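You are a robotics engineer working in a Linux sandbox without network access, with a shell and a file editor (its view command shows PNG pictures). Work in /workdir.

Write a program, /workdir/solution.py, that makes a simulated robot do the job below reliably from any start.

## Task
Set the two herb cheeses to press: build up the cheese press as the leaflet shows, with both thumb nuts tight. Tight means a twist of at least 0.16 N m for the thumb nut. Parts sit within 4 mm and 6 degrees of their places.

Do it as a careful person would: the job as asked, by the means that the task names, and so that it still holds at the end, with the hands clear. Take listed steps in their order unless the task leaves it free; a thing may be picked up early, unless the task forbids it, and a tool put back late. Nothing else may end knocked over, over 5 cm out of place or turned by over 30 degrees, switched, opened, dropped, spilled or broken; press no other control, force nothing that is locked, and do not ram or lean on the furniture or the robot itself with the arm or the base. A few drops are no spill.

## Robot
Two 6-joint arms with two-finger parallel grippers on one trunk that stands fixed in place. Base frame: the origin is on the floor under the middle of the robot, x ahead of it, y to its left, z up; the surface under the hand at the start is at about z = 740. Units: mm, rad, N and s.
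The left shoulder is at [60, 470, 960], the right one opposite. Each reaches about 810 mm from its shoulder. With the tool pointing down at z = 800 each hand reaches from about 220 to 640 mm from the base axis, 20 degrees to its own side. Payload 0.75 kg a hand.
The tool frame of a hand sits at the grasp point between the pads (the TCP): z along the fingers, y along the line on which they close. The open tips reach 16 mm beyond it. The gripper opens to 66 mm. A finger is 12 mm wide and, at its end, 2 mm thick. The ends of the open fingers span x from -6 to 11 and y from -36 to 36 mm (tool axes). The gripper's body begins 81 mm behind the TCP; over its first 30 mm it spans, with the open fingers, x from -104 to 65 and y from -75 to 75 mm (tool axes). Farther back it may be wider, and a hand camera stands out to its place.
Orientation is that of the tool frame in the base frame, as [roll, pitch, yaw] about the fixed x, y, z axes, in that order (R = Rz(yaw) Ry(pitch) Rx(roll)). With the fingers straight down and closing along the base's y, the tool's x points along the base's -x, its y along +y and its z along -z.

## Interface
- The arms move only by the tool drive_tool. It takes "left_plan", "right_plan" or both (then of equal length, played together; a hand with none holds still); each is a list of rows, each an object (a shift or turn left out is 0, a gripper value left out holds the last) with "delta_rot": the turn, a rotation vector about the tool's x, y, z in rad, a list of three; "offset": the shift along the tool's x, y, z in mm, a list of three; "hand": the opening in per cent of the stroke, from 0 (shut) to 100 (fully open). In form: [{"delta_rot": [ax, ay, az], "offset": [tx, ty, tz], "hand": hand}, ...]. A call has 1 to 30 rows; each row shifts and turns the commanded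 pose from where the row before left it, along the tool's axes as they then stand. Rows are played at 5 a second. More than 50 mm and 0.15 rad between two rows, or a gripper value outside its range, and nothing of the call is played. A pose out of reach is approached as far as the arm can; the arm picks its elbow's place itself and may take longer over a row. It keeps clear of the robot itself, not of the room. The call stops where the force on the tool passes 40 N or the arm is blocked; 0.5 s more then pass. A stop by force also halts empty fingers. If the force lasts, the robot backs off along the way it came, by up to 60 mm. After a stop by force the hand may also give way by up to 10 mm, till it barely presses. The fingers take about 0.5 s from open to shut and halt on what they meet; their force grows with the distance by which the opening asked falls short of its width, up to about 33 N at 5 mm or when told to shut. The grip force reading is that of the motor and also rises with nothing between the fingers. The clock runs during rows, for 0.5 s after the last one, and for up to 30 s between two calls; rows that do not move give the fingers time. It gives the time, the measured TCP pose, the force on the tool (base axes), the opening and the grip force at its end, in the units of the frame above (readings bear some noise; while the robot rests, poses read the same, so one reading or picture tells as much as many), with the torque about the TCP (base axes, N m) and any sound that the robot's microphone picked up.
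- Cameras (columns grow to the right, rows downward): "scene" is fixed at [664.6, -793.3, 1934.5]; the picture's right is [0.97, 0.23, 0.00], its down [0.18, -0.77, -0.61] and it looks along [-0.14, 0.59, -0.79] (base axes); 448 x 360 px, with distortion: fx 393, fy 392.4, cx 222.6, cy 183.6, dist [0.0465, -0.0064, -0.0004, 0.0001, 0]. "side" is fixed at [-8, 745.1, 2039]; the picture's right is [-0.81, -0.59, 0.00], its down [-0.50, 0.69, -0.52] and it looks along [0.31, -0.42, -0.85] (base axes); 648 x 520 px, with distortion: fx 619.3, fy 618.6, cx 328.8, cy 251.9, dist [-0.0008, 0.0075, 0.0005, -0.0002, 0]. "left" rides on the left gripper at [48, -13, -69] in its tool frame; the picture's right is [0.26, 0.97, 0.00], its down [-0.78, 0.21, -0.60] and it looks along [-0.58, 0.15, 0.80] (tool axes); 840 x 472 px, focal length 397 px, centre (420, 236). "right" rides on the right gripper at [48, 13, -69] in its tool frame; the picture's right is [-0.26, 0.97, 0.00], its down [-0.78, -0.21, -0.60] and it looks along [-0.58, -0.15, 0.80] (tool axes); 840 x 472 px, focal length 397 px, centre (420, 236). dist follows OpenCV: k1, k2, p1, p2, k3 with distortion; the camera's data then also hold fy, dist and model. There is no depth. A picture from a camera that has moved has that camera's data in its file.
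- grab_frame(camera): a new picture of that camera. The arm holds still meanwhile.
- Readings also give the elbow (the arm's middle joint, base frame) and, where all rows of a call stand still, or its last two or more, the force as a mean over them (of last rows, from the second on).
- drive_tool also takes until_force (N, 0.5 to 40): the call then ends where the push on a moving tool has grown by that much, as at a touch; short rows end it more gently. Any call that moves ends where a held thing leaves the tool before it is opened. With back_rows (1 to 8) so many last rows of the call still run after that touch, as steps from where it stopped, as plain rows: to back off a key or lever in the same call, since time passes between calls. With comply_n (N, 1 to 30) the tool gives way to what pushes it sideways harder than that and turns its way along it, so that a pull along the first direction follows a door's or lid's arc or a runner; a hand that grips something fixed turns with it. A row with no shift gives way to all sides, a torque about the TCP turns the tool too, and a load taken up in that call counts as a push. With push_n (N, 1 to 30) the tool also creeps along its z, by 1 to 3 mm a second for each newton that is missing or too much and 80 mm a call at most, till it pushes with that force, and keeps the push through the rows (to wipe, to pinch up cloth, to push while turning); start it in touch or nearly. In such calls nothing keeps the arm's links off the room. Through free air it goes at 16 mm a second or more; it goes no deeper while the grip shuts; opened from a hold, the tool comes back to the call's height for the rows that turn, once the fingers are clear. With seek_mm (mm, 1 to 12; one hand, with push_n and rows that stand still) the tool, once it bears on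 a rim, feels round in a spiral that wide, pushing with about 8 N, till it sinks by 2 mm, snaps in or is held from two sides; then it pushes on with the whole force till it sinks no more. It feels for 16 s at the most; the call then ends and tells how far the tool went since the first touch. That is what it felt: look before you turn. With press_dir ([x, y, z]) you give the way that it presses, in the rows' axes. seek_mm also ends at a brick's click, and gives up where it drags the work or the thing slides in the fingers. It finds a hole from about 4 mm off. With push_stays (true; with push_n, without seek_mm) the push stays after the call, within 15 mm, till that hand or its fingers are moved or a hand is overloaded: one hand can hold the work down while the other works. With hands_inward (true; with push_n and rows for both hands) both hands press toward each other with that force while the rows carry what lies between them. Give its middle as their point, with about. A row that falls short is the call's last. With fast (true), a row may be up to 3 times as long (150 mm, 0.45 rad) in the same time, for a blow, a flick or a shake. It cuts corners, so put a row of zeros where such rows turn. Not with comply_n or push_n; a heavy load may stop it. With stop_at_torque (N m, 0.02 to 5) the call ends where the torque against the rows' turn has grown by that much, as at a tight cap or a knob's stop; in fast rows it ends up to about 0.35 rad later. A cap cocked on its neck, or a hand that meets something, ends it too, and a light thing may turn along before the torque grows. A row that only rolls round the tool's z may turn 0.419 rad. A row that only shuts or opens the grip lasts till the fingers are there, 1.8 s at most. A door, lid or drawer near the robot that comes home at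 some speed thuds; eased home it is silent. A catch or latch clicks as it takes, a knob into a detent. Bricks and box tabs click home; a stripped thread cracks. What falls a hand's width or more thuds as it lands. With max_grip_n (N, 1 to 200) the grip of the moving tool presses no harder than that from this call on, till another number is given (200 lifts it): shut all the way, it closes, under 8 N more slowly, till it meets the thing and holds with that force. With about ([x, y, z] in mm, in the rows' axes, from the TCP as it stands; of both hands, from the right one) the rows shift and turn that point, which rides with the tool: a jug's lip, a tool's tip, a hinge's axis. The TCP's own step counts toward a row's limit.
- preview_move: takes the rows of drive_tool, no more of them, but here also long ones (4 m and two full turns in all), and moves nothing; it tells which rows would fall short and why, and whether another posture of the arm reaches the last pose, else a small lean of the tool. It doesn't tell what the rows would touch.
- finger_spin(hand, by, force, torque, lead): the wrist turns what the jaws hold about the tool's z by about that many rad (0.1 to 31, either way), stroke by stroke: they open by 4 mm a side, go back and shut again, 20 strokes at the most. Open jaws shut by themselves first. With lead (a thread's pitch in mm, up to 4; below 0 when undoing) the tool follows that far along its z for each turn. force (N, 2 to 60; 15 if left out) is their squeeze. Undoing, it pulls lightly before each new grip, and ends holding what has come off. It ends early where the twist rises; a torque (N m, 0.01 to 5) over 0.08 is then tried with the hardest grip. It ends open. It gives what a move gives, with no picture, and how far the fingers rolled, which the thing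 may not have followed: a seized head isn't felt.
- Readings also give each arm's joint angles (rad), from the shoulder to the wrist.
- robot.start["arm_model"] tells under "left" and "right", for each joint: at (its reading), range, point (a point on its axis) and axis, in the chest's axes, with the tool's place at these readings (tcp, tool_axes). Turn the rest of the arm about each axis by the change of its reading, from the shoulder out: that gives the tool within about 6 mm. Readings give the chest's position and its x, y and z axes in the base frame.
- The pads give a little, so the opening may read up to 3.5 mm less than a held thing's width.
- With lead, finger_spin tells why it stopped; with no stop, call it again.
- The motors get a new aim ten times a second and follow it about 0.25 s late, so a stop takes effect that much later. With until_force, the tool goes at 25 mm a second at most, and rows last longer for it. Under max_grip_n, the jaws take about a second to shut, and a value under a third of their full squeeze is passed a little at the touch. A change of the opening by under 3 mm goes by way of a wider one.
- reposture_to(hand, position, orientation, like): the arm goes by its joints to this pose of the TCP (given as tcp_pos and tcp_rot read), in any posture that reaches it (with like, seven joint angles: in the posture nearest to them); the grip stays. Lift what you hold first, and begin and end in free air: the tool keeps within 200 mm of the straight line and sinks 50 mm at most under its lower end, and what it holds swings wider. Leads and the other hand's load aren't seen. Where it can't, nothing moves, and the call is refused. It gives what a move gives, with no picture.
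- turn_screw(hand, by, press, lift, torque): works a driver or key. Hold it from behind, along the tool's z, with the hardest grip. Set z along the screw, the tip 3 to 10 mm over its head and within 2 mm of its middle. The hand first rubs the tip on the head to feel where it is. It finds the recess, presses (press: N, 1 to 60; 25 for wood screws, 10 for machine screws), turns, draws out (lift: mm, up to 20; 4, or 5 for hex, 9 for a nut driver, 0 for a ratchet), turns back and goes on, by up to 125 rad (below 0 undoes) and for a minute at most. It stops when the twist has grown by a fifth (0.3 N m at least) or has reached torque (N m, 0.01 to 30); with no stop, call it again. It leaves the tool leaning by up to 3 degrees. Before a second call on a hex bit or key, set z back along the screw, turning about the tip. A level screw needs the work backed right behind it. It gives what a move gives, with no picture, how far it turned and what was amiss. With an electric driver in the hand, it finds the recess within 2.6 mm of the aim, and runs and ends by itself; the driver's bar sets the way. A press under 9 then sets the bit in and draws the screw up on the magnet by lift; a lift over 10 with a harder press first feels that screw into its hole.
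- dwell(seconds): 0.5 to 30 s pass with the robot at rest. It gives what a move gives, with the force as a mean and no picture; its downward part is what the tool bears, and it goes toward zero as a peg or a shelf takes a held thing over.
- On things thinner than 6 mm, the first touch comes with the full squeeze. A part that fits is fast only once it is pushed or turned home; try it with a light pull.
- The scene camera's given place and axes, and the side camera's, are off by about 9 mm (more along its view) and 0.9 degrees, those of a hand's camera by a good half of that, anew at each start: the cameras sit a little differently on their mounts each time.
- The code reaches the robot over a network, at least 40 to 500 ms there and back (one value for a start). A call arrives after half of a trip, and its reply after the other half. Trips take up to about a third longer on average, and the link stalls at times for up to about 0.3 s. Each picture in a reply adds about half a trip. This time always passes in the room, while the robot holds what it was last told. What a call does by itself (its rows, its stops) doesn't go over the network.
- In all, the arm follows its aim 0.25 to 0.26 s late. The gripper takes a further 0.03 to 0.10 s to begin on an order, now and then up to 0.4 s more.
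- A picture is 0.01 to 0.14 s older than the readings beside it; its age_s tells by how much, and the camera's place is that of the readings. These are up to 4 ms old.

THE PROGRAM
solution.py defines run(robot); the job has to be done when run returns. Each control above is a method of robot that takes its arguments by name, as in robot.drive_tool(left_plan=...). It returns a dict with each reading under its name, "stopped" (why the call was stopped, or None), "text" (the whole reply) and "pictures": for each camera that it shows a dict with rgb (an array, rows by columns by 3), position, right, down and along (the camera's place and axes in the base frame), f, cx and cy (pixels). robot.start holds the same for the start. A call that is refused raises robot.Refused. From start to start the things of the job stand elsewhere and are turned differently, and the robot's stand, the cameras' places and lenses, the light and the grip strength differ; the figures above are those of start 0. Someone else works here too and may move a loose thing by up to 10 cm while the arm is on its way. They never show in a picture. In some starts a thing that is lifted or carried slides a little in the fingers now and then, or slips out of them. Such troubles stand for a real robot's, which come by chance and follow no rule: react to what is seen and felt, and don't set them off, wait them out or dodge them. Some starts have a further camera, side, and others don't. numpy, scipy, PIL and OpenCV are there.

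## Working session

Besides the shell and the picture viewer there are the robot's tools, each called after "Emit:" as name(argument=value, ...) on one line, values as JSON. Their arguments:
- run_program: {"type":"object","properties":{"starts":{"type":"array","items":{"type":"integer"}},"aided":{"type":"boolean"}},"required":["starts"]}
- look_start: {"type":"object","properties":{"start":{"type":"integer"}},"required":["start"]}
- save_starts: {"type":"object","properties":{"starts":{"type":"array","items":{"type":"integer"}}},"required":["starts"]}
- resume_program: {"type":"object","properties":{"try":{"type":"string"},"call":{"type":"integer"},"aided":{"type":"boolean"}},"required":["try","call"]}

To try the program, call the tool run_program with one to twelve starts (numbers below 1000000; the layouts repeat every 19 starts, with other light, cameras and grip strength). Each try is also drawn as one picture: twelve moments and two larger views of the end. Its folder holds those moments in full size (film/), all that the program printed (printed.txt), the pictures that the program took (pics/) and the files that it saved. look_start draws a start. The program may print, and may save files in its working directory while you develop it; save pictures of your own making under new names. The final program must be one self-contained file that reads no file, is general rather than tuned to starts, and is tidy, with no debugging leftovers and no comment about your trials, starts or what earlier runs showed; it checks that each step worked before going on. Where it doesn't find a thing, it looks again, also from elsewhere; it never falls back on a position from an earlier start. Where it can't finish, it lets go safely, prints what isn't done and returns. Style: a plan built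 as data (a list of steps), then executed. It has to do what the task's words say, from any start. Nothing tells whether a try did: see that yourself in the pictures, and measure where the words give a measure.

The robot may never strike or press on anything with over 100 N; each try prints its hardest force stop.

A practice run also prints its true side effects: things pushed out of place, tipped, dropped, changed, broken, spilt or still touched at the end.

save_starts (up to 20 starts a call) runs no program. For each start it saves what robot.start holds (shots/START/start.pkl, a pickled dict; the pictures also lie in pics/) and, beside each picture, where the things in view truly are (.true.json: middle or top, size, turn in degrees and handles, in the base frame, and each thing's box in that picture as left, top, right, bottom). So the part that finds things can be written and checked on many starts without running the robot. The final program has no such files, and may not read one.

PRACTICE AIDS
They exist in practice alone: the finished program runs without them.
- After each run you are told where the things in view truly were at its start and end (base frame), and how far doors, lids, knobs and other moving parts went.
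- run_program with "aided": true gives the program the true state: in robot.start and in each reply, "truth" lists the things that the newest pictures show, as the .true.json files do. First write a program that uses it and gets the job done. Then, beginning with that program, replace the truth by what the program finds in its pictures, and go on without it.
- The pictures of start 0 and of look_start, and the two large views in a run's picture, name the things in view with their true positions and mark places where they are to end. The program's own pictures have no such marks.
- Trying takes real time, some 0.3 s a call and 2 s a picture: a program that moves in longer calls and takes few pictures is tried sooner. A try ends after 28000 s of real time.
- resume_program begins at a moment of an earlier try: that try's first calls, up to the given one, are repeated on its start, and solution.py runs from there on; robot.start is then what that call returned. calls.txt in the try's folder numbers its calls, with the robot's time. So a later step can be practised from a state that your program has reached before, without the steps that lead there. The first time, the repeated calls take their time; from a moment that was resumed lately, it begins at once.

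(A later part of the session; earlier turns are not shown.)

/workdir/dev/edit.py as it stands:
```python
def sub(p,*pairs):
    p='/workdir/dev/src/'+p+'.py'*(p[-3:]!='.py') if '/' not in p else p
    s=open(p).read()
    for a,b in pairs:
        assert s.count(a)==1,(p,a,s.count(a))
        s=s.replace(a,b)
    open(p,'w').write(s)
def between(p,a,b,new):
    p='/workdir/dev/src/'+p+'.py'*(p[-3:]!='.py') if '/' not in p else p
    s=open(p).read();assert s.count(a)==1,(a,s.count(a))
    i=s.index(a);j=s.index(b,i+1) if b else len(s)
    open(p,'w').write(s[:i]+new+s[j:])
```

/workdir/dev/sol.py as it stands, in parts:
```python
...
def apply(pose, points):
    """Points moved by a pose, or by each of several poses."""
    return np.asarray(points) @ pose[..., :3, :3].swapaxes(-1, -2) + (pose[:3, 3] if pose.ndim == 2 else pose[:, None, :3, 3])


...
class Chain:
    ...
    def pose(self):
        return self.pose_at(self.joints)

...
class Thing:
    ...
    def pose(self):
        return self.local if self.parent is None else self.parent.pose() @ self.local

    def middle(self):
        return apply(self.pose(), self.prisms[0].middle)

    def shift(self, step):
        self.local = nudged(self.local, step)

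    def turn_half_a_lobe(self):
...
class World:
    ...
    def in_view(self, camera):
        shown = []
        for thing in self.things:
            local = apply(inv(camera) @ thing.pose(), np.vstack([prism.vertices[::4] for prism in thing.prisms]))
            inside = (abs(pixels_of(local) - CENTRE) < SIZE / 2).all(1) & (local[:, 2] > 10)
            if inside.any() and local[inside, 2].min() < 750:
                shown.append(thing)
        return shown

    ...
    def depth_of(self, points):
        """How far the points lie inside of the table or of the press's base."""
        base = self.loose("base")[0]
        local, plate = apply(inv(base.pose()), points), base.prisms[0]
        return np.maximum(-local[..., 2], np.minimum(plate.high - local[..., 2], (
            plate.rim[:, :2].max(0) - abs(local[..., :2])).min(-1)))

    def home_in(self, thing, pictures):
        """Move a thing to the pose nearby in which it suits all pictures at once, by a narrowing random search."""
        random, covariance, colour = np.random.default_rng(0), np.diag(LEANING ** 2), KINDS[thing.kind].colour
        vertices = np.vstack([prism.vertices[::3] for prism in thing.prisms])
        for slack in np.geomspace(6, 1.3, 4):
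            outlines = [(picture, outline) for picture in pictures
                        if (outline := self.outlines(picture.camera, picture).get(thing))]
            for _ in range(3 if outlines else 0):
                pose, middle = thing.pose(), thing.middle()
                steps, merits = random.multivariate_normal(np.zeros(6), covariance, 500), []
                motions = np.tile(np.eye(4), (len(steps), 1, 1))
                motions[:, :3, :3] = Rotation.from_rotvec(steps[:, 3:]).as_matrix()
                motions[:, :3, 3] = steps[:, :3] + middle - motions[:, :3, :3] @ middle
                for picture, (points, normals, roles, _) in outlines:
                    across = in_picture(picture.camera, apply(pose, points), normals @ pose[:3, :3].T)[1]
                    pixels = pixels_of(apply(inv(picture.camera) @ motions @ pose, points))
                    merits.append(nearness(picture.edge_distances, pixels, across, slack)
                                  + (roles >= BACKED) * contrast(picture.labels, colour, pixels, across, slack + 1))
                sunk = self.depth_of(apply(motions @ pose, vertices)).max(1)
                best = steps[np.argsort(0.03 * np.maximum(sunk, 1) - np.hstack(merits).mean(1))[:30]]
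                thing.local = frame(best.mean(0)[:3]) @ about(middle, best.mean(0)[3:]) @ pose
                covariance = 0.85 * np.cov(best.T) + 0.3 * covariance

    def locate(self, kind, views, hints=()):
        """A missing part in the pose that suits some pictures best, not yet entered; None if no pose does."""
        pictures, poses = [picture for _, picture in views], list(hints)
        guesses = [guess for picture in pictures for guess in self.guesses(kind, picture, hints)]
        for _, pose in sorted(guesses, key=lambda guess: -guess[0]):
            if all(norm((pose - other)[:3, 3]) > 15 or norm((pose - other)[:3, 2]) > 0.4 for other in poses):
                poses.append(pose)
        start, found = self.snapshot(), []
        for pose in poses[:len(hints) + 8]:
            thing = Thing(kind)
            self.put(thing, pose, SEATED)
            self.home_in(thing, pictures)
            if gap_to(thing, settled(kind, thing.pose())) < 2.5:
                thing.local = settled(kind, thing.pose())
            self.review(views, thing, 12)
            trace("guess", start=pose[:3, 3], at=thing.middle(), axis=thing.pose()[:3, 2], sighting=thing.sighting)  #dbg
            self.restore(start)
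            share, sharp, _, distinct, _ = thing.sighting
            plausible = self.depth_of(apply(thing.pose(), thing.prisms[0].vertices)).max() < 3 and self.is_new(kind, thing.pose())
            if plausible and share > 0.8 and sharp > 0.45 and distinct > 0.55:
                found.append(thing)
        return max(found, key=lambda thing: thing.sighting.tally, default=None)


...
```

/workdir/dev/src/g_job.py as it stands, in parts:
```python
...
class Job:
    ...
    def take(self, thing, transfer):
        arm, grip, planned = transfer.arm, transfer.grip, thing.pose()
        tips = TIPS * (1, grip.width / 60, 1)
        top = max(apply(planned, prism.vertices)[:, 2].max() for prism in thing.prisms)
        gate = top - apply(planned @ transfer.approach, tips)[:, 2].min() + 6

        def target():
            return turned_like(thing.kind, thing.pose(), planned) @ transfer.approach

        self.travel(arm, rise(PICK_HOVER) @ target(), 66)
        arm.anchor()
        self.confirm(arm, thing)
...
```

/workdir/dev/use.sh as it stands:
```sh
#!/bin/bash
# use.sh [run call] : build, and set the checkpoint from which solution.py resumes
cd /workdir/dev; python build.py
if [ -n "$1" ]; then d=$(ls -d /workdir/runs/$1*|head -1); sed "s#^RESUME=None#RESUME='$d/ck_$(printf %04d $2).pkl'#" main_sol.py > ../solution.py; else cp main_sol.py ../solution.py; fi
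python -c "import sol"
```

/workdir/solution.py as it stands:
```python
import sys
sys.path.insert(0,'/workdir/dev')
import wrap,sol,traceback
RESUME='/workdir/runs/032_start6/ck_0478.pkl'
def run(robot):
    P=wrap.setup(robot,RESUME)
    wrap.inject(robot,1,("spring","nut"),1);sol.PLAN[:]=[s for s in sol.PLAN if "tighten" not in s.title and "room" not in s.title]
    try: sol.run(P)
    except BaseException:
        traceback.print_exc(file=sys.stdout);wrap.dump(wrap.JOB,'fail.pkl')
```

```bash
cd /workdir/dev; cat src/e_planning.py; cat zz.py | head -30
```

```text
# ---------------------------------------------------------------------------- room to move

CELL, MAP_CORNER, MAP_SHAPE = 2.0, np.array([0.0, -900.0]), (480, 900)
FINGERTIP = np.array([3.0, 0.0, 13.0])  # the point that the fingertips pinch
HAND_PIECES = [corners((-24, 22), (-75, 75), (-81, -111)), corners((20, 65), (-32, 32), (-58, -95)),
               corners((-104, -20), (-24, 24), (-98, -135)), corners((-40, 45), (-50, 50), (-111, -225))]


def skin(points, spacing):
    """Points all over the convex hull of the given ones."""
    faces = []
    for a, b, c in points[ConvexHull(points).simplices]:
        count = int(max(norm(b - a), norm(c - a), norm(c - b)) / spacing) + 1
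        i, j = np.triu_indices(count + 1)
        faces.append(a + np.outer(i, b - a) / count + np.outer(count - j, c - a) / count)
    faces = np.vstack(faces)
    return np.vstack([points, faces[np.unique(np.rint(faces / spacing), axis=0, return_index=True)[1]]])


@functools.lru_cache(None)
def hand_skin(opening):
    return np.vstack([skin(piece, 4) for piece in finger_pieces(opening)] + [skin(piece, 7) for piece in HAND_PIECES])


def forearm_skin(arm, pose):
    """Points on the underside of the forearm when the tool has this pose."""
    elbow, wrist = (at[:3, 3] for at in joint_frames(arm.side, arm.joints_for(pose))[2:4])
    breadth = np.outer(np.linspace(-45, 45, 12), unit(cross(wrist - elbow, UP))) - 45 * UP
    return (np.linspace(elbow, wrist, 36)[:, None] + breadth).reshape(-1, 3)


def cells_of(points):
    cells = np.rint((points[..., :2] - MAP_CORNER) / CELL).astype(np.int32)
    return np.clip(cells, 0, np.subtract(MAP_SHAPE, 1))


def disc(radius):
    return cv2.getStructuringElement(cv2.MORPH_ELLIPSE, (2 * round(radius / CELL) + 1,) * 2)


class Clutter:
    """Where the bare table has been seen, and where something that is no part, such as the leaflet."""
    SPOTS = corners(*(corner + CELL * np.arange(0, size, 2) for corner, size in zip(MAP_CORNER, MAP_SHAPE)), (TABLE,))

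    def __init__(self):
        self.bare, self.foreign = np.zeros((2, len(self.SPOTS)), bool)

    def add(self, world, camera, picture):
        labels, free = world.unexplained(camera, picture, world.things)
        local = apply(inv(camera), self.SPOTS)
        near = np.flatnonzero((local[:, 2] > 30) & (norm(local, axis=1) < 900))
        pixels = pixels_of(local[near])
        self.bare[near] |= lookup(labels, pixels) == LABEL["table"]
        self.foreign[near] |= lookup(free & (labels != LABEL["unseen"]), pixels)
        unknown = np.flatnonzero(self.foreign & ~self.bare)
        for thing in world.things:
            if thing.parent is None and thing.seen():
                spots = unknown[norm(self.SPOTS[unknown] - thing.pose()[:3, 3], axis=1) < thing.prisms[0].radius + 30]
                self.foreign[spots] = thing.prisms[0].distance(apply(inv(thing.pose()), self.SPOTS[spots])) > 15

    def as_map(self, flags):
        return flags.reshape(MAP_SHAPE[0] // 2, -1).repeat(2, 0).repeat(2, 1).astype(np.uint8)

    def heights(self):
        """A small unknown patch counts as a stray part, a large one as the leaflet, which leans back."""
        unknown = cv2.morphologyEx(self.as_map(self.foreign & ~self.bare), cv2.MORPH_OPEN, disc(8))
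        unknown[:cells_of(WORK_AREA[0] + 40)[0]] = unknown[:, self.as_map(self.bare).sum(0) * CELL < 200] = 0
        _, patches, stats, _ = cv2.connectedComponentsWithStats(unknown)
        large = stats[:, cv2.CC_STAT_AREA] * CELL ** 2 > 9000
        slope = np.minimum(20 + 2.6 * CELL * np.cumsum(unknown, 0), 270)
        heights = (unknown * np.where(large[patches], slope, 50)).astype(np.float32)
        heights[:cells_of(WORK_AREA[0] - 10)[0]] = 110  # the slab that carries the arms
        return heights


class Terrain:
    """The height of everything on the table, grown by several margins."""
    MARGINS = (2, 4, 6, 10, 16, 24)

    def __init__(self, things, heights):
        for thing in things:
            pose = thing.pose()
            for prism in thing.prisms:
                layer, outline = np.zeros_like(heights), apply(pose, prism.vertices)
                cv2.fillConvexPoly(layer, cv2.convexHull(cells_of(outline)[:, ::-1].copy()), outline[:, 2].max() - TABLE)
                if prism.cavity and tilt_of(pose) < 10 * DEG:
                    floor = apply(pose, prism.cavity.rim + UP * prism.cavity.low)
                    cv2.fillPoly(layer, [cells_of(floor)[:, ::-1].copy()], floor[:, 2].max() - TABLE)
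                np.maximum(heights, layer, out=heights)
        self.taken = heights > 0
        self.grown = np.stack([TABLE + cv2.dilate(np.where(self.taken, heights + margin, np.float32(-3)), disc(margin))
                               for margin in self.MARGINS], -1)

    def shortfalls(self, points):
        """For each margin, how far the points would have to rise to keep it."""
        rows, columns = cells_of(points).T
        return (self.grown[rows, columns] - points[:, 2:]).max(0)

    def clearance(self, points):
        return max((margin for margin, lack in zip(self.MARGINS, self.shortfalls(points)) if lack <= 0), default=0)


# ---------------------------------------------------------------------------- choosing grasps and ways

LONGEST_REACH = 600.0  # from the shoulder to the wrist
JOINT_RANGES = np.array([[-2.0, -1.5, 0.3, -2.6, 0.15, -2.95], [2.0, 1.205, 2.8, 2.6, 2.1, 2.95]])
TILTS = np.array([0, 12, -12, 22, -22, 31, -31, 38, -38, 44, -44, 49, -49, 54]) * DEG

# A grip: the pinched point in the part's frame, the heading at which the jaws close across it,
# the width between the jaws, a cost, and whether it comes from the side, for a part that has fallen over.
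Grip = namedtuple("Grip", "point heading width cost lying", defaults=(0, False))


def sidewise(height, width):
    return [Grip((0, 0, height), heading, width, 0, True) for heading in (0, np.pi)]


def endwise(raised, length):
    return [Grip((-raised, 0, length / 2), heading, length, 6, True) for heading in (-np.pi / 2, np.pi / 2)]


GRIPS = {
    "tray": [Grip((0, 43.5, 10), heading, 3) for heading in (0, np.pi)]
    + [Grip((83.5, 0, 10), heading, 3, 6) for heading in (-np.pi / 2, np.pi / 2)],
    "grid": [Grip((0, 0, height), heading, width, cost + extra) for height, cost in ((19, 0), (26, 3))
             for heading, width, extra in ((np.pi / 2, 8, 0), (0, 30, 3))],
    "mould": [Grip((0, 0, 39), 0, 60), Grip((0, 0, 48), 0, 60, 3), *sidewise(39, 60), *endwise(17, 60)],
    "cheese": [Grip((0, 0, 33), 0, 51), Grip((0, 0, 38), 0, 51, 3), *sidewise(32, 51), *endwise(6, 46)],
    "follower": [Grip((0, 0, 23), 0, 26), Grip((0, 0, 31), 0, 26, 3), *sidewise(25, 26)],
    "bar": [Grip((along, 0, 6), 0, 32, (along / 20) ** 2) for along in (0, -20, 20, -40, 40, -60, 60)],
    "spring": [Grip((0, 0, 14), 0, 17.4), Grip((0, 0, 25), 0, 17.4, 3), *sidewise(20, 17.4), *endwise(0, 36)],
    "washer": [Grip((0, 0, 0), 0, 24)],
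    "nut": [Grip((0, 0, 10), 0, 31), *sidewise(11, 31), *endwise(4, 18)],
}
# Turns in degrees by which the hand may come askew to a far part, which yields as the jaws shut.
SQUARE = (0, 0, 0)
SLANTS = {"grid": [(0, 0, turn) for turn in (-20, -10, 10, 20)],
          "bar": [(roll, 0, turn) for roll in (-16, -9, 9, 16) for turn in (-12, 0, 12)]}

PICK_HOVER = 55.0
STROKE_STEP = 7.5 * DEG
KNOB, PAD = np.array([0, 0, 12.0]), np.array([1.5, 0, 12])  # the points of nut and tool that meet for turning

Way = namedtuple("Way", "arm grip tilt")
# A hold at some pose: the turn that is applied to the symmetric part, and the hand's slant.
Hold = namedtuple("Hold", "cost turn slant")
# A transfer: the tool's pose on the part as it lies, and on the part once that is held; the part's pose at the end.
Transfer = namedtuple("Transfer", "cost arm grip tilt slant approach grasp goal")


def pointing(heading, tilt):
    """The tool's turn with its fingers down, tilted towards the heading; its camera is at the rear."""
    return spin(heading) @ frame(turn=(0, np.pi - tilt, 0))


@functools.lru_cache(None)
def grasp_of(grip, tilt, slant=SQUARE):
    """The tool's pose in the part's frame, with the fingertips just above the part's underside at least."""
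    if grip.lying:
        return frame(grip.point, (0, -np.pi / 2, 0)) @ pointing(grip.heading, tilt) @ frame(-FINGERTIP)
    grasp = frame(grip.point, np.radians(slant)) @ pointing(grip.heading, tilt) @ frame(-FINGERTIP)
    lowest = apply(grasp, np.vstack(finger_pieces(grip.width)))[:, 2].min()
    return rise(max(0.0, (0.0 if slant[0] else 1.2) - lowest)) @ grasp


def gape(width):
    """The opening with which the fingers come down around a part and leave it."""
    return min(66, round(width) + 12)


def symmetries(kind, pose):
    """The turns that leave a part looking the same; if it lies on its side, those that keep the jaws level."""
    if abs(pose[2, 2]) > 0.7:
        count = KINDS[kind].turns or 24
        return np.array([spin(2 * np.pi * number / count) for number in range(count)])
    flips = [about(KINDS[kind].prisms[0].middle, (0, angle, 0)) for angle in (0, np.pi)[:1 + (kind in REVERSIBLE)]]
    return np.array([spin(bearing(-pose[2])) @ flip @ spin(angle) for flip in flips for angle in (0, np.pi)])


def roomy_gape(width, pose, terrain):
    """As wide an opening as the things around leave room for; a hand that leans to one jaw keeps it narrow."""
    wider = [min(66, gape(width) + more) for more in (16, 8) if abs(pose[2, 1]) < 0.1]
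    return next((opening for opening in wider if terrain.clearance(apply(pose, hand_skin(opening))) >= 6), gape(width))


def within_reach(arm, pose, extra=-2):
    """The pose, drawn in towards the shoulder as far as need be."""
    wrist = arm.wrist(pose)
    excess = norm(wrist[:2]) - np.sqrt(max((LONGEST_REACH + extra) ** 2 - wrist[2] ** 2, 0))
    return frame(-max(excess, 0) * unit(wrist * (1, 1, 0))) @ pose


def strain(arm, poses):
    """How awkward these poses are for the arm; infinite where they are out of its range."""
    joints = arm.joints_for(poses)
    stretch = norm(arm.wrist(poses), axis=-1)
    allowed = ((joints > JOINT_RANGES[0]) & (joints < JOINT_RANGES[1])).all(-1) & (stretch < LONGEST_REACH)
    near_limits = np.maximum([(stretch - 560) / 18, (joints[..., 1] - 1.1) / 0.04, (0.4 - joints[..., 4]) / 0.1], 0)
    return np.where(allowed, (near_limits ** 2).sum(0) + joints ** 2 @ (0, 0, 0, 2, 0, 0.05), np.inf)


def crowding(arm, pose, opening, terrain):
    """How close the arm comes to things at this pose and on its way down to it; infinite if it touches."""
    points = apply(pose, hand_skin(opening))
    clearance = min(terrain.clearance(points), points[hand_skin(opening)[:, 2] < -30, 2].min() - TABLE - 4)
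    if clearance >= 2:
        clearance = min(clearance, 0.6 * terrain.clearance(forearm_skin(arm, pose)))
    for lifted in (rise(height) @ pose for height in (70, 130, 190)):
        if clearance >= 2 and norm(arm.wrist(lifted)) > LONGEST_REACH:
            clearance = min(clearance, terrain.clearance(apply(within_reach(arm, lifted), hand_skin(opening))))
    return 16 / clearance if clearance >= 2 else np.inf


def ways_for(arms, kind, fallen=False):
    return [Way(*way) for way in itertools.product(arms, GRIPS[kind], TILTS) if fallen or not way[1].lying]


def easiest(arm, tools, hover, opening, terrain, costs=0):
    """The cost and the number of the easiest of some tool poses, each reached from above."""
    strains = costs + strain(arm, np.vstack([tools, rise(hover) @ tools])).reshape(2, -1).max(0)
    strains += 0.5 * (np.arccos(np.clip(-tools[:, 2, 2], -1, 1)) / (20 * DEG)) ** 2
    strains[(tools[:, 2, :3] @ np.vstack(HAND_PIECES).T).min(1) + tools[:, 2, 3] < TABLE] = np.inf
    best = (np.inf, 0)
    for number in np.argsort(strains):
        if strains[number] + 1 >= best[0]:
            break
        best = min(best, (strains[number] + crowding(arm, tools[number], opening, terrain), number))
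    return best


def holds(ways, kind, pose, hover, terrain, slants=()):
    """The easiest hold for each way in which a part can be held at this pose."""
    rim = KINDS[kind].prisms[0].rim + 4 * UP
    choices = list(itertools.product(symmetries(kind, pose), [SQUARE] + [
        slant for slant in slants if terrain.clearance(apply(pose @ spin(slant[2] * DEG), rim))]))
    found = {}
    for way in ways:
        tools = np.array([pose @ turn @ grasp_of(way.grip, way.tilt, slant) for turn, slant in choices])
        cost, number = easiest(way.arm, tools, hover, gape(way.grip.width), terrain,
                               norm([slant for _, slant in choices], axis=1) * 0.8)
        if cost < np.inf:
            found[way] = Hold(cost, *choices[number])
    return found


def drawbacks(way):
    """The cost of a way to hold a part: of the grip, and of having the part on the camera's blind side."""
    aside = inv(grasp_of(way.grip, way.tilt))[1, 3] * np.sign(MOUNTS[way.arm.side][1, 3])
    return way.grip.cost + 5 * (aside > 20)


def transfer_between(starts, ends, goal):
    """The easiest transfer, given the holds at its start and at its end; None if they share no way."""
    transfers = [Transfer(start.cost + ends[way].cost + drawbacks(way), *way, start.slant,
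                          start.turn @ grasp_of(way.grip, way.tilt, start.slant), grasp_of(way.grip, way.tilt),
                          goal @ ends[way].turn)
                 for way, start in starts.items() if way in ends]
    return min(transfers, key=lambda transfer: transfer.cost, default=None)


def longest_stroke(arms, pose, terrain):
    """The arm that can turn a nut at this pose the farthest in one go, and the tool's poses on the nut."""
    count, strokes = round(2 * np.pi / STROKE_STEP), []
    for arm, tilt in itertools.product(arms, TILTS):
        grasps = np.array([frame(KNOB) @ pointing(-number * STROKE_STEP, tilt) @ frame(-PAD) for number in range(count)])
        tools = pose @ grasps
        usable = np.isfinite(strain(arm, tools)) & np.isfinite(strain(arm, rise(-12) @ tools))
        usable &= np.r_[abs(np.diff(arm.joints_for(tools), axis=0)).max(1) < 0.5, True]
        for number in np.flatnonzero(usable):
            usable[number] = crowding(arm, rise(-12) @ tools[number], 50, terrain) < 3
        order = np.roll(np.arange(count), -usable.argmin())
        run = max(np.split(order, np.flatnonzero(~usable[order])), key=len)[1:]
        strokes.append((len(run) * np.cos(tilt) ** 2, len(strokes), arm, grasps[run]))
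    return max(strokes)[2:]


def free_places(kind, fallen, terrain, clutter, near):
    """Poses in which a part can stand clear of everything else, the nearest to a point first; after
    these, for a fallen part, the poses in which it can lie."""
    room = cv2.morphologyEx(clutter.as_map(clutter.bare), cv2.MORPH_CLOSE, disc(30)) & ~terrain.taken
    room = cv2.distanceTransform(room, cv2.DIST_L2, 5) * CELL
    spots = corners(np.arange(260, 640, 30), np.arange(-600, 601, 30), (0,))
    for fall in (0, FALLS[kind][0]) if fallen else (0,):
        rest, places = at_rest(kind, fall), []
        footprint = np.vstack([apply(rest, KINDS[kind].prisms[0].vertices) * share for share in (1, 0.5, 0)])
        for spot, heading in itertools.product(spots, range(12 if fall else 6 if KINDS[kind].turns else 1)):
            pose = frame(spot, (0, 0, heading * np.pi / 6))
            space = room[tuple(cells_of(apply(pose, footprint)).T)].min()
            if space > 14:
                places.append((norm(spot[:2] - near[:2]) - 4 * min(space, 45), len(places), pose @ rest))
        yield from (pose for _, _, pose in sorted(places))


def vantages(arms, spot, distance, terrain, last=None, slope=0.0):
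    """Arms and tool poses from which the hand camera sees a spot, each from another side than the last.
    The slope is the wanted angle between the view and the vertical."""
    options = []
    for arm, heading, tilt in itertools.product(arms, np.arange(16) * np.pi / 8, np.radians([-25, -10, 5, 20, 35])):
        camera = pointing(heading, tilt) @ arm.mount
        ray = unit(rays_of(camera, np.array([[CENTRE[0], 125]]))[0])
        pose = frame(spot - distance * ray - camera[:3, 3]) @ pointing(heading, tilt)
        cost = strain(arm, pose) + ((np.arccos(-ray[2]) - slope) / (25 * DEG)) ** 2
        if cost < 12 and terrain.clearance(np.vstack([apply(pose, hand_skin(66)), forearm_skin(arm, pose)])) > 20:
            options.append([cost, arm, pose])
    pose = last and last.pose()
    while options:
        for option in options if last else ():
            option[0] += 3 * (option[1] is not last) + 8 * max(0, option[2][:3, 1] @ pose[:3, 1])
        _, last, pose = options.pop(int(np.argmin([option[0] for option in options])))
        yield last, pose


def route(arm, goal, terrain, load):
    """Tool poses that lead to the goal: straight up, across as low as is safe, and straight down.
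    The load is a set of points that ride with the tool."""
    start, end = arm.joints, arm.joints_for(goal)
    count = 2 + int(max(abs(end - start) / (0.05, 0.06, 0.08, 0.12, 0.1, 0.13)))
    poses = [arm.pose_at(joints) for joints in np.linspace(start, end, count)]
    body = np.vstack([hand_skin(66), hand_skin(20), load])

    def lifted(pose, level):
        return within_reach(arm, rise(level - pose[2, 3]) @ pose)

    levels = np.array([pose[2, 3] for pose in poses])
    for _ in range(3):
        for number, pose in enumerate(lifted(*pair) for pair in zip(poses, levels)):
            points = np.vstack([apply(pose, body), forearm_skin(arm, pose)])
            levels[number] += max(0, terrain.shortfalls(points)[-1] + 12, TABLE + 90 - points[:, 2].min())
        levels = np.minimum(np.maximum.accumulate(levels), np.maximum.accumulate(levels[::-1])[::-1])
        levels = np.maximum(levels, np.maximum(np.r_[levels[1:], 0], np.r_[0, levels[:-1]]) - 10)

    def leg(pose, level):
        return [lifted(pose, height) for height in np.linspace(pose[2, 3], level, 2 + int(abs(level - pose[2, 3]) / 30))]

    across = [lifted(*pair) for pair in zip(poses, levels)]
    return leg(poses[0], levels[0]) + across[:1] + across + across[-1:] + leg(goal, levels[-1])[:0:-1] + [goal]
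# zz.py run:call[:x0:y0:x1:y1] ... : raw above, overlay (found-sharp green, else magenta) below
from rl import *
import sys
def one(spec):
    a=spec.split(':');r,n=a[0],a[1]
    r=r if '_' in r else '032_start'+r
    job,arm,pic,w=load(r,n);job.world.observe(arm,pic,w)
    x0,y0,x1,y1=map(int,a[2:6]) if len(a)>2 else (190,0,650,380)
    sc=560/(x1-x0)
    raw=cv2.resize(cv2.imread(rundir(r)+'/raw_%04d.png'%int(n))[y0:y1,x0:x1],None,fx=sc,fy=sc,interpolation=cv2.INTER_CUBIC)
    im=raw.copy();cam=arm.camera();O=job.world.outlines(cam,pic)
    job.world.measure(arm,pic,O,2);owners,roles,offsets,found,g,points=job.world.dbg
    for u,o,f in zip(pixels_of(apply(inv(cam),points)),offsets,found): cv2.circle(im,tuple(((u+.5-(x0,y0))*sc).astype(int).tolist()),1,(0,160,0) if f and abs(o)<1.3 else (255,0,255),-1)
    print(spec,[(t.kind,*np.round(t.sighting,2).tolist()) for t in O if t.sighting.share>.2])
    return np.vstack([raw,im])
ims=[one(s) for s in sys.argv[1:]]
H=max(i.shape[0] for i in ims)
cv2.imwrite('/workdir/view/a.png',np.hstack([np.pad(i,((0,H-i.shape[0]),(0,0),(0,0))) for i in ims]))
```

```bash
cd /workdir/dev; cat src/b_shapes.py; cd ../runs/033_start6; grep -E "^9[4-9][0-9] " trace.txt | grep -v guess | cut -c1-250; ls ov_09*
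```

```text
# ---------------------------------------------------------------------------- shapes

def oblong(length, width, radius, centre=(0, 0)):
    """Points around a rectangle with round corners, anticlockwise."""
    count = int(np.clip(radius, 4, 16))
    arcs = []
    for quarter, signs in enumerate([(1, 1), (-1, 1), (-1, -1), (1, -1)]):
        angles = (quarter + (np.arange(count) + 0.5) / count) * np.pi / 2
        middle = np.multiply(signs, (length / 2 - radius, width / 2 - radius)) + centre
        arcs.append(middle + radius * np.c_[np.cos(angles), np.sin(angles)])
    points = []
    for arc, following in zip(arcs, arcs[1:] + arcs[:1]):
        side = np.linspace(arc[-1], following[0], 2 + int(norm(following[0] - arc[-1]) / 4))
        points += [arc, side[1:-1]]
    return np.pad(np.vstack(points), ((0, 0), (0, 1)))


def circle(radius, centre=(0, 0), lobe=0.0):
    """Points around a circle, or around a knob with eight lobes of that height."""
    angles = np.linspace(0, 2 * np.pi, 64 if radius > 7 else 32, endpoint=False)
    radii = radius + lobe * np.cos(8 * angles)
    return np.c_[centre[0] + radii * np.cos(angles), centre[1] + radii * np.sin(angles), 0 * angles]


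def normals_of(rim):
    ahead = unit(np.roll(rim, -1, 0) - rim)
    return cross(unit(ahead + np.roll(ahead, 1, 0)), UP)


class Prism:
    """A body with upright sides. Bores show as rims in its top; a floor makes the bore a cavity."""
    SIDES = np.vstack([circle(1.0)[::2], UP, -UP])

    def __init__(self, rim, low, high, bevel=0.5, bores=(), floor=None, faint=False):
        self.rim, self.low, self.high, self.bevel, self.faint = rim, low, high, bevel, faint
        self.normals = normals_of(rim)
        self.convex_normals = normals_of(cv2.blur(np.tile(rim, (3, 1)), (1, 9))[len(rim):2 * len(rim)])
        self.bores = [(bore + UP * high, normals_of(bore)) for bore in bores]
        self.cavity = None if floor is None else Prism(bores[0], floor, high + 1)
        self.vertices = np.vstack([rim + UP * low, rim + UP * high])
        self.extent = (self.vertices @ self.SIDES.T).max(0)
        self.middle = self.vertices.mean(0)
        self.radius = norm(self.vertices - self.middle, axis=1).max()

    def distance(self, points):
        """How far the points lie outside of the body, at least."""
        return (points @ self.SIDES.T - self.extent).max(-1)

    def edges(self, eye):
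        """Points of the outline seen from the eye, their outward normals, and which are not bores."""
        facing = ((eye - self.rim) * self.convex_normals).sum(1) > 0
        core, along = self.rim - self.bevel * self.normals, cross(UP, self.normals)
        low, high = self.low + self.bevel, self.high - self.bevel
        pieces = []
        for height, sign, in_view in ((low, -1, eye[2] < low), (high, 1, eye[2] > high)):
            shown = facing != in_view
            pieces.append((core[shown] + UP * height, along[shown], self.normals[shown] + sign * UP))
        heights = np.arange(low + 1, high, 2.0)[:, None] * UP
        for i in np.flatnonzero(facing != np.roll(facing, 1)):
            pieces.append((core[i] + heights, UP + 0 * heights, self.normals[i] + 0 * heights))
        outer = sum(len(piece[0]) for piece in pieces)
        if eye[2] > self.high + 10:
            pieces += [(bore, cross(UP, normals), normals) for bore, normals in self.bores]
        points, along, outward = (np.vstack(column) for column in zip(*pieces))
        normals = unit(cross(along, points - eye))
        normals *= np.where((normals * outward).sum(1) < 0, -1, 1)[:, None]
        points[:outer] += self.bevel * normals[:outer]
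        return points, normals, np.arange(len(points)) < outer

    def hides(self, eye, points):
        rays = points - eye
        hidden = norm(cross(unit(rays), self.middle - eye), axis=1) < self.radius
        if hidden.any():
            rays = rays[hidden]
            slopes = rays @ self.SIDES.T + 1e-9
            meets = (self.extent - 0.3 - self.SIDES @ eye) / slopes
            enter = np.where(slopes < 0, meets, 0).max(1)
            blocked = enter < np.where(slopes > 0, meets, 1).min(1).clip(max=1)
            if self.cavity:
                blocked &= np.maximum(self.cavity.distance(eye + rays * enter[:, None]),
                                      self.cavity.distance(eye + rays)) > 0.5
            hidden[hidden] = blocked
        return hidden


ROD_X, ROD_TOP = 105.0, 181.0
RING_X = 43.0
SIDES_OF_PRESS = (-1, 1)

# Each kind has its origin under its middle. `turns` is the order of its symmetry, 0 if round.
Kind = namedtuple("Kind", "count colour turns prisms")
KINDS = {
    "base": Kind(1, "pale", 2, [Prism(oblong(250, 120, 12), 9.8, 13, 1.6)] + [
        Prism(circle(4, (side * ROD_X, 0)), 18, ROD_TOP, 1.8, faint=True) for side in SIDES_OF_PRESS]),
    "tray": Kind(1, "pale", 2, [Prism(oblong(170, 90, 8), 0, 22, 1.2, [oblong(164, 84, 5)], floor=4)]),
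    "grid": Kind(1, "blue", 2, [Prism(oblong(160, 80, 10), 0, 4.5, 0.8), Prism(oblong(8, 30, 2), 4, 34, 1.2)] + [
        Prism(circle(35, (side * RING_X, 0)), 4, 11, faint=True) for side in SIDES_OF_PRESS]),
    "mould": Kind(2, "pale", 0, [Prism(circle(30), 0, 60, 0.2, [circle(27)], floor=3)]),
    "cheese": Kind(2, "pale", 0, [Prism(circle(25.5), 0, 46, 4)]),
    "follower": Kind(2, "tan", 0, [Prism(circle(26), 0, 12, 1.5), Prism(circle(13), 12, 40, 1.5)]),
    "bar": Kind(1, "tan", 2, [
        Prism(oblong(244, 32, 1), 0, 16, 0.8, [circle(5, (side * ROD_X, 0)) for side in SIDES_OF_PRESS])]),
    "spring": Kind(2, "blue", 0, [Prism(circle(8.7), 0, 36, 1.5)]),
    "washer": Kind(2, "tan", 0, [Prism(circle(12), 0, 6, 0.5, [circle(5)])]),
    "nut": Kind(2, "red", 0, [Prism(circle(15.2, lobe=0.75), 6, 18, 0.3, [circle(4.1)]), Prism(circle(11), 0, 6, 0.3)]),
    "slate": Kind(1, "dark", 2, [Prism(oblong(160, 75, 10), 0, 8, 0.8)]),
}
SUNK_CHEESE = [Prism(circle(22.3), 44, 46, 0.3)]  # in its mould, only the flat of its top is lit
FINISHED_PRESS = [Prism(oblong(244, 32, 1), 0, 128)] + [
    Prism(circle(16, (side * ROD_X, 0)), 0, 196) for side in SIDES_OF_PRESS]

# The angles in degrees by which a round part may come to rest tipped over, and the parts with like ends.
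FALLS = {"mould": (90, 180), "cheese": (90,), "follower": (115,), "spring": (90,), "nut": (90, 180)}
REVERSIBLE = ("cheese", "spring")


def at_rest(kind, fall=0):
    """The pose of a part that lies on the table, tipped by an angle, with its middle over the origin."""
    prisms, turn = KINDS[kind].prisms, frame(turn=(0, fall * DEG, 0))
    lowest = min(apply(turn, prism.vertices)[:, 2].min() for prism in prisms) if fall else 0
    return frame((*-apply(turn, prisms[0].middle)[:2], TABLE - lowest)) @ turn


def settled(kind, pose):
    """The pose in which a part comes to rest when it is let go just above the table."""
    fall = min((0, *FALLS.get(kind, ())), key=lambda fall: abs(fall * DEG - tilt_of(pose)))
    middle = apply(pose, KINDS[kind].prisms[0].middle)
    return frame(middle * (1, 1, 0), UP * bearing(pose[:2, 2 if fall % 180 else 0])) @ at_rest(kind, fall)


def tipped(pose):
    return tilt_of(pose) > 45 * DEG


def finger_pieces(opening):
    """The two fingers as convex sets of points in the tool frame."""
    tip = corners((-2, 7.8), (0, 2.2), (16.5,))
    waist = corners((-13.2, 14.2), (3, 15.7), (-15,))
    root = corners((-24, 20), (5, 28), (-45,))
    hub = np.vstack([corners((10, 16), (3, 30), (-28,)), corners((10, 22), (3, 55), (-40, -58))])
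    pieces = [np.vstack([tip, waist]), np.vstack([waist, root]), hub]
    return [(piece + (0, opening / 2, 0)) * (1, sign, 1) for sign in (1, -1) for piece in pieces]

940 seat sighting=(1.36 0.19 0.49 0.28 -101.00) error=[-0.10 -1.22 -0.94]
945 doubt hoped=(2.71 0.24 0.52 0.25 -166.80) rival=(3.86 0.68 1.00 0.99 97.80) error=[-0.07 0.84 9.82]
945 SETBACK why=the nut sits askew
945 plan arm=left cost=35.29 direct=True tilt=12.00 slant=(0 0 0) at=[459.32 48.47 927.94] lie=178.42
949 hover sighting=(0.33 0.85 0.77 0.77 10.20) moved=[0.50 0.67 0.52]
950 lower height=32.69 astray=0.85 force=[-0.30 1.60 1.50]
951 lower height=12.75 astray=0.79 force=[-1.50 4.60 2.80]
952 lower height=5.33 astray=0.87 force=[-0.30 4.30 2.40]
953 lower height=1.48 astray=0.78 force=[-2.90 3.80 2.20]
954 lower height=-0.23 astray=0.52 force=[-1.60 4.50 1.20]
955 hover sighting=(0.44 0.64 0.92 0.92 12.60) moved=[0.10 -0.27 -0.18]
955 lower height=21.10 astray=0.43 force=[-1.60 4.50 1.20]
956 lower height=18.22 astray=0.27 force=[-0.20 3.70 2.30]
957 lower height=14.65 astray=0.61 force=[-2.80 5.10 1.30]
958 lower height=11.67 astray=0.79 force=[-2.40 3.60 2.50]
959 lower height=7.91 astray=0.87 force=[-1.00 4.70 1.70]
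960 lower height=4.61 astray=0.82 force=[-1.30 4.30 1.80]
961 lower height=1.43 astray=0.66 force=[-1.50 3.60 1.30]
962 lower height=-0.65 astray=0.92 force=[-0.60 4.80 2.20]
962 down short=-0.65
963 shut opening=30.70
964 lift moved=[-0.18 -0.04 21.58] flip=[4.47 -26.64 7.10 -0.37 -0.16 10.89] way=[-0.11 -29.41 13.86 1.90 -2.60 15.46]
967 truth kind=nut err=[0.24 -0.12 5.08] yaw=0.00 tilt=(1.00 1.35) inhand=[5.74 0.24 13.31] base=True
967 held sighting=(0.52 0.85 1.00 1.00 34.60) at=[-8.04 -0.11 16.20] axis=[0.98 0.02 -0.22] press=(1.61 0.66 0.97 0.97 40.80)
967 lower height=13.33 astray=0.70 force=[1.00 -3.40 -1.10]
968 lower height=9.54 astray=0.63 force=[2.00 -4.10 -0.60]
969 lower height=8.38 astray=1.13 force=[0.10 0.40 -0.10]
970 lower height=8.29 astray=1.07 force=[-0.60 0.70 0.80]
971 lower height=2.37 astray=0.96 force=[-3.10 4.70 0.20]
972 lower height=-0.22 astray=1.00 force=[-2.00 4.20 0.80]
973 truth kind=nut err=[0.96 0.43 5.54] yaw=0.00 tilt=(0.00 0.45) inhand=[6.44 0.07 13.96] base=True
973 held sighting=(0.51 0.80 1.00 1.00 30.00) at=[-7.98 -0.14 16.12] axis=[0.98 0.02 -0.22] press=(1.59 0.59 0.95 0.95 29.80)
973 lower height=11.86 astray=0.93 force=[-2.00 4.20 0.80]
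974 lower height=8.99 astray=0.50 force=[-1.90 4.00 -0.40]
975 lower height=9.59 astray=1.17 force=[0.30 0.60 0.90]
976 lower height=8.92 astray=1.30 force=[0.60 0.70 0.80]
977 lower height=6.41 astray=0.99 force=[-0.90 3.00 1.00]
978 lower height=6.13 astray=0.96 force=[0.30 -0.90 1.10]
979 lower height=1.91 astray=0.70 force=[2.00 -3.40 -0.50]
980 lower height=1.82 astray=0.70 force=[0.40 -0.50 1.10]
981 lower height=0.74 astray=0.61 force=[0.60 -1.30 3.20]
982 lower height=0.71 astray=0.74 force=[0.00 -2.40 4.20]
983 lower height=0.65 astray=0.90 force=[-2.00 -0.40 7.00]
984 truth kind=nut err=[0.15 -0.19 4.62] yaw=0.00 tilt=(0.00 0.23) inhand=[5.36 0.32 13.02] base=True
984 held sighting=(0.51 0.84 1.00 1.00 33.00) at=[-7.98 -0.19 15.76] axis=[0.98 0.02 -0.21] press=(1.40 0.73 0.95 0.95 42.20)
984 placed short=0.65 error=[0.23 -0.20 0.78] tilt=0.23
987 lift moved=[-1.44 -0.39 27.80] flip=[-4.15 -19.15 -15.05 2.98 5.09 -4.71] way=[-0.13 -26.24 -3.26 -2.86 5.18 29.17]
993 seat sighting=(1.29 0.71 1.00 1.00 44.80) error=[0.19 -0.08 0.59]
993 step name=end t=1743.10 cpu=189.27 wall=706.58
ov_0900_066.jpg
ov_0906_067.jpg
ov_0919_068.jpg
ov_0923_069.jpg
ov_0932_070.jpg
ov_0937_071.jpg
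ov_0940_072.jpg
ov_0942_073.jpg
ov_0945_074.jpg
ov_0949_075.jpg
ov_0955_076.jpg
ov_0967_077.jpg
ov_0973_078.jpg
ov_0984_079.jpg
ov_0989_080.jpg
ov_0993_081.jpg
```

```bash
cd /workdir/dev; cat > /tmp/e.py <<'EOF'
import sys; sys.path.insert(0,'/workdir/dev')
from edit import *
sub('d_world',
("""    def middle(self):
        return apply(self.pose(), self.prisms[0].middle)
""","""    def middle(self):
        return apply(self.pose(), self.prisms[0].middle)

    def vertices(self):
        return np.vstack([prism.vertices for prism in self.prisms])
"""),
("np.vstack([prism.vertices[::4] for prism in thing.prisms]))","thing.vertices()[::4])"),
("""        vertices = np.vstack([prism.vertices[::3] for prism in thing.prisms])
""",""),
("self.depth_of(apply(motions @ pose, vertices)).max(1)","self.depth_of(apply(motions @ pose, thing.vertices()[::3])).max(1)"),
("self.depth_of(apply(thing.pose(), thing.prisms[0].vertices)).max() < 3","self.depth_of(apply(thing.pose(), thing.vertices())).max() < 3"))
sub('g_job',("top = max(apply(planned, prism.vertices)[:, 2].max() for prism in thing.prisms)","top = apply(planned, thing.vertices())[:, 2].max()"))
EOF
python3 /tmp/e.py; ./use.sh; cat ../solution.py; cat src/f_arm.py; sed -n 295,304p src/g_job.py
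```

```text
import sys
sys.path.insert(0,'/workdir/dev')
import wrap,sol,traceback
RESUME=None
def run(robot):
    P=wrap.setup(robot,RESUME)
    #EXTRA
    try: sol.run(P)
    except BaseException:
        traceback.print_exc(file=sys.stdout);wrap.dump(wrap.JOB,'fail.pkl')


# ---------------------------------------------------------------------------- driving an arm

FRICTION = np.array([5, 11, 5.5, 8, 2.5, 5]) / 1000  # how far a turning joint trails its aim
TOUCH = 4.0  # N of upward force, beyond that in free air, that tell of a contact


class Arm(Chain):
    """An arm on the robot. `aim` is the commanded posture; the soft joints trail it."""
    PLAY = np.array([1, 0, 0, 0, 0, 1], bool)  # joints that trail by friction alone, without a load

    def __init__(self, robot, side):
        super().__init__(side)
        self.robot, self.parked, self.adrift = robot, False, True
        self.sag = self.free_lag = self.droop = np.zeros(6)
        self.transfer = None
        self.read(robot.start)
        self.aim = self.joints_at_look = self.joints

    def read(self, reply):
        turn = Rotation.from_euler("xyz", reply[f"{self.side}_tcp_rot"]).as_rotvec()
        self.joints = backward(self.side, frame(reply[f"{self.side}_tcp_pos"], turn))
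        self.opening = reply[f"{self.side}_opening"]
        self.twist = reply[f"{self.side}_ft_torque"][2]
        self.posture = list(reply[f"{self.side}_joint angles"])
        self.force = np.array(reply[f"{self.side}_ft_force"])

    def send(self, rows, **options):
        """Play rows, and tell whether they ended at the torque that was asked for."""
        for first in range(0, len(rows), 30):
            reply = self.robot.drive_tool(**{f"{self.side}_plan": rows[first:first + 30]}, **options)
            self.read(reply)
            if reply["stopped"] or "out of reach" in reply["text"]:
                self.aim, self.adrift = self.joints, True
                if "torque grew" in str(reply["stopped"]):
                    return True
                raise Setback(f"the {self.side} arm stopped short ({reply['stopped'] or 'out of reach'})")
        return False

    def rows_to(self, aims, pace=40.0, swing=0.145):
        """The rows that take the aim through these postures."""
        rows = []
        for aim in aims:
            aim = np.maximum(aim, (-9, -9, 0.3, -9, -9, -9))
            step = inv(forward(self.side, self.aim)) @ forward(self.side, aim)
            turn = turn_of(step)
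            count = 1 + int(max(norm(step[:3, 3]) / pace, norm(turn) / swing))
            rows += [{"offset": (frame(turn=-turn * done / count)[:3, :3] @ step[:3, 3] / count).tolist(),
                      "delta_rot": (turn / count).tolist()} for done in range(count)]
            self.aim = aim
        return rows

    def anchor(self):
        """Rows only shift the aim, which drifts and is reset by stops; this sets it outright, in free air."""
        pose = forward(self.side, self.aim)
        self.read(self.robot.reposture_to(hand=self.side, position=pose[:3, 3].tolist(),
                                          orientation=Rotation.from_matrix(pose[:3, :3]).as_euler("xyz").tolist(),
                                          like=self.posture))
        self.adrift = False

    def follow(self, poses, opening=None):
        rows = self.rows_to([self.joints_for(pose) + self.sag for pose in poses])
        self.send(rows + ([] if opening is None else [jaws(opening)]))

    def learn_sag(self):
        self.sag = self.sag + np.where(self.PLAY, 0, 0.3 * (self.aim - self.joints - self.sag))

    def open_to(self, opening):
        self.send([jaws(opening), {}])

    def shut(self, force):
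        self.send([jaws(0), {}], max_grip_n=force)

    def grips(self, width):
        return max(width - 4.5, 0.8) < self.opening < width + 4.5

    def nudge(self, motion):
        """A short move of the aim. A joint that is stuck in its play gets the push that frees it."""
        aim = self.joints_for(motion @ self.pose_at(self.aim))
        sense = np.sign(aim - self.aim) * (self.PLAY & (abs(aim - self.aim) > 0.0007))
        self.send(self.rows_to([aim + sense * np.maximum(0, 0.004 - sense * (self.aim - self.joints))], pace=12))

    def steer(self, goal, point, step, band):
        """Go down by a step, and correct what is more than the band off the goal's line. Smaller
        errors are left alone, since every correction sets the joints' friction off anew."""
        pose, axes = self.pose(), spin(self.joints[0])[:3, :3]
        gap, turn = (apply(goal, point) - apply(pose, point)) @ axes, turn_of(goal @ inv(pose)) @ axes
        shift = axes @ (gap * (abs(gap) > band) * (0.8, 1, 0)) - step * UP
        self.nudge(frame(shift) @ about(apply(pose, point), axes @ (0.7 * turn * (abs(turn) > 0.008))))

    def lower(self, goal, probes, gate, slack, beyond=0.0, feel=False):
        """Go straight down to the goal, or beyond it, till something is met; return how far above it
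        the tool ends. At the gate's height, first get the probes (points that ride with the tool)
        within slack of their line. With feel, try to jiggle past what is met."""
        free, lined_up, met = [], False, np.inf
        for _ in range(60):
            gaps = apply(self.pose(), probes) - apply(goal, probes)
            height, astray = gaps[:, 2].mean(), norm(gaps[:, :2], axis=1).max()
            trace("lower", height=height, astray=astray, force=self.force)  #dbg
            if not lined_up:
                free.append(np.clip(self.force[2], -0.3, 2))
                self.free_lag = self.aim - self.joints
                if height < gate + 1.5:
                    lined_up, slack = astray < slack or height < gate - 2.5, slack * 1.1
            if height < 0.6 - beyond:
                break
            if self.force[2] - np.median(free) > TOUCH:
                if not feel or height < 2.5 or height > met - 1.5:
                    break
                met = height
                self.jiggle()
                continue
            if lined_up:
                step = min(np.clip(0.6 * min(height, gate - 4 - height), 3.5, 12), height + beyond + 0.5)
            else:
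                step = np.clip(0.6 * (height - gate), 1.5, 30)
            self.steer(goal, probes.mean(0), step, 0.5 if not lined_up else 1 if height > gate - 9 else 2)
        return height

    def jiggle(self):
        """Bear down lightly and rock the wrist's joints, so that a part slips off an edge that it has caught on."""
        relaxed = self.joints + np.where(self.PLAY, 0, self.free_lag)
        middle = self.joints_for(rise(-3) @ self.pose_at(relaxed))
        rolls, pitches = np.array([(1, 0), (-1, 0), (0, 1), (0, -1), (1, 1), (-1, -1), (1, -1), (-1, 1), (0, 0)]).T
        roll = 0.019 / max(np.sin(middle[4]), 0.5)
        rocks = np.outer(rolls, (0, 0, 0, roll, 0, -roll * np.cos(middle[4]))) + np.outer(pitches, (0, 0, 0, 0, 0.013, 0))
        self.send(self.rows_to(middle + np.repeat(rocks, 2, 0)))
        trace("jiggle", force=self.force)  #dbg

    def relax(self):
        """Take back the push with which the tool bears on something."""
        self.send(self.rows_to([self.joints + np.where(self.PLAY, 0, self.free_lag)]))

    def lift(self, height):
        """Go straight up after going down, allowing for the joints' friction to reverse."""
        was, lag = self.pose(), np.where(self.PLAY, 0, self.free_lag)
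        wanted = [self.joints_for(within_reach(self, rise(part) @ was, 2)) for part in np.linspace(0, height, 5)[1:]]
        lag = lag + 2 * FRICTION * (0, 1, 1, 0, 1, 0) * np.tanh((wanted[1] - self.joints) / 0.008)
        self.send(self.rows_to([joints + lag for joints in wanted]))
        trace("lift", moved=(self.pose() - was)[:3, 3] @ spin(self.joints[0])[:3, :3], flip=1e3 * (self.aim - self.joints - self.free_lag), way=1e3 * (wanted[1] - self.joints_for(was)))  #dbg

    def learn_droop(self):
        """After going down: the joints' lag without the part that is due to friction."""
        came = np.tanh((self.joints - self.joints_for(rise(12) @ self.pose())) / 0.004)
        self.droop = np.where(self.PLAY, 0, self.aim - self.joints - FRICTION * came)

    def sweep(self, poses, swing=0.145, **options):
        """Follow a smooth path closely, leading each joint by its friction."""
        wanted = np.array([self.joints_for(pose) for pose in poses])
        leads = FRICTION * np.tanh(np.diff(wanted, axis=0) / 0.004)
        return self.send(self.rows_to(wanted[1:] + self.droop + leads, swing=swing), **options)

    def sweep_to(self, poses):
        """Follow a path with open fingers, and bring the pads to within a few millimetres of its end."""
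        self.sweep(poses)
        for _ in range(4):
            if norm(apply(self.pose(), PAD) - apply(poses[-1], PAD)) < 2.8:
                return
            lack = 0.7 * (self.joints_for(poses[-1]) - self.joints)
            self.droop = self.droop + 0.7 * lack
            self.send(self.rows_to([self.aim + lack]))
        raise Setback(f"the {self.side} hand does not settle around the nut")

    def wring(self, centre, enough):
        """Turn clockwise by small steps till the twist reads enough or the pads slip off; return the reading."""
        start = apply(self.pose(), PAD)
        for _ in range(14):
            self.nudge(about(centre, -2 * DEG * UP))
            trace("wring", twist=self.twist, slid=apply(self.pose(), PAD) - start)  #dbg
            if self.twist > enough or norm(apply(self.pose(), PAD) - start) > 4:
                break
        return self.twist

    def picture(self):
        picture = Picture(self.robot.grab_frame(camera=self.side)["pictures"][self.side]["rgb"],
                          self.joints, self.opening, self.tint)
        self.tint = picture.tint
        return picture


def jaws(opening):
    """A row that only sets the gripper."""
    return {"hand": float(np.clip(opening / 0.66, 0, 100))}
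    def stance(self, arm, thing, pose, hover, model):
        """The easiest pose of the tool that gives the held part this pose, preferably like the model; or None."""
        tools = pose @ symmetries(thing.kind, pose) @ inv(thing.local)
        cost, number = easiest(arm, tools, hover, gape(arm.transfer.grip.width), self.terrain(),
                               3 * norm((tools - model)[:, :3, :3], axis=(1, 2)))
        return tools[number] if cost < np.inf else None

    def bring(self, arm, thing, seat, model, entry, slack, beyond):
        """Lower the held part into its seat, a function that gives its pose as it is known at the time.
        The tool keeps the heading of the model pose."""
```

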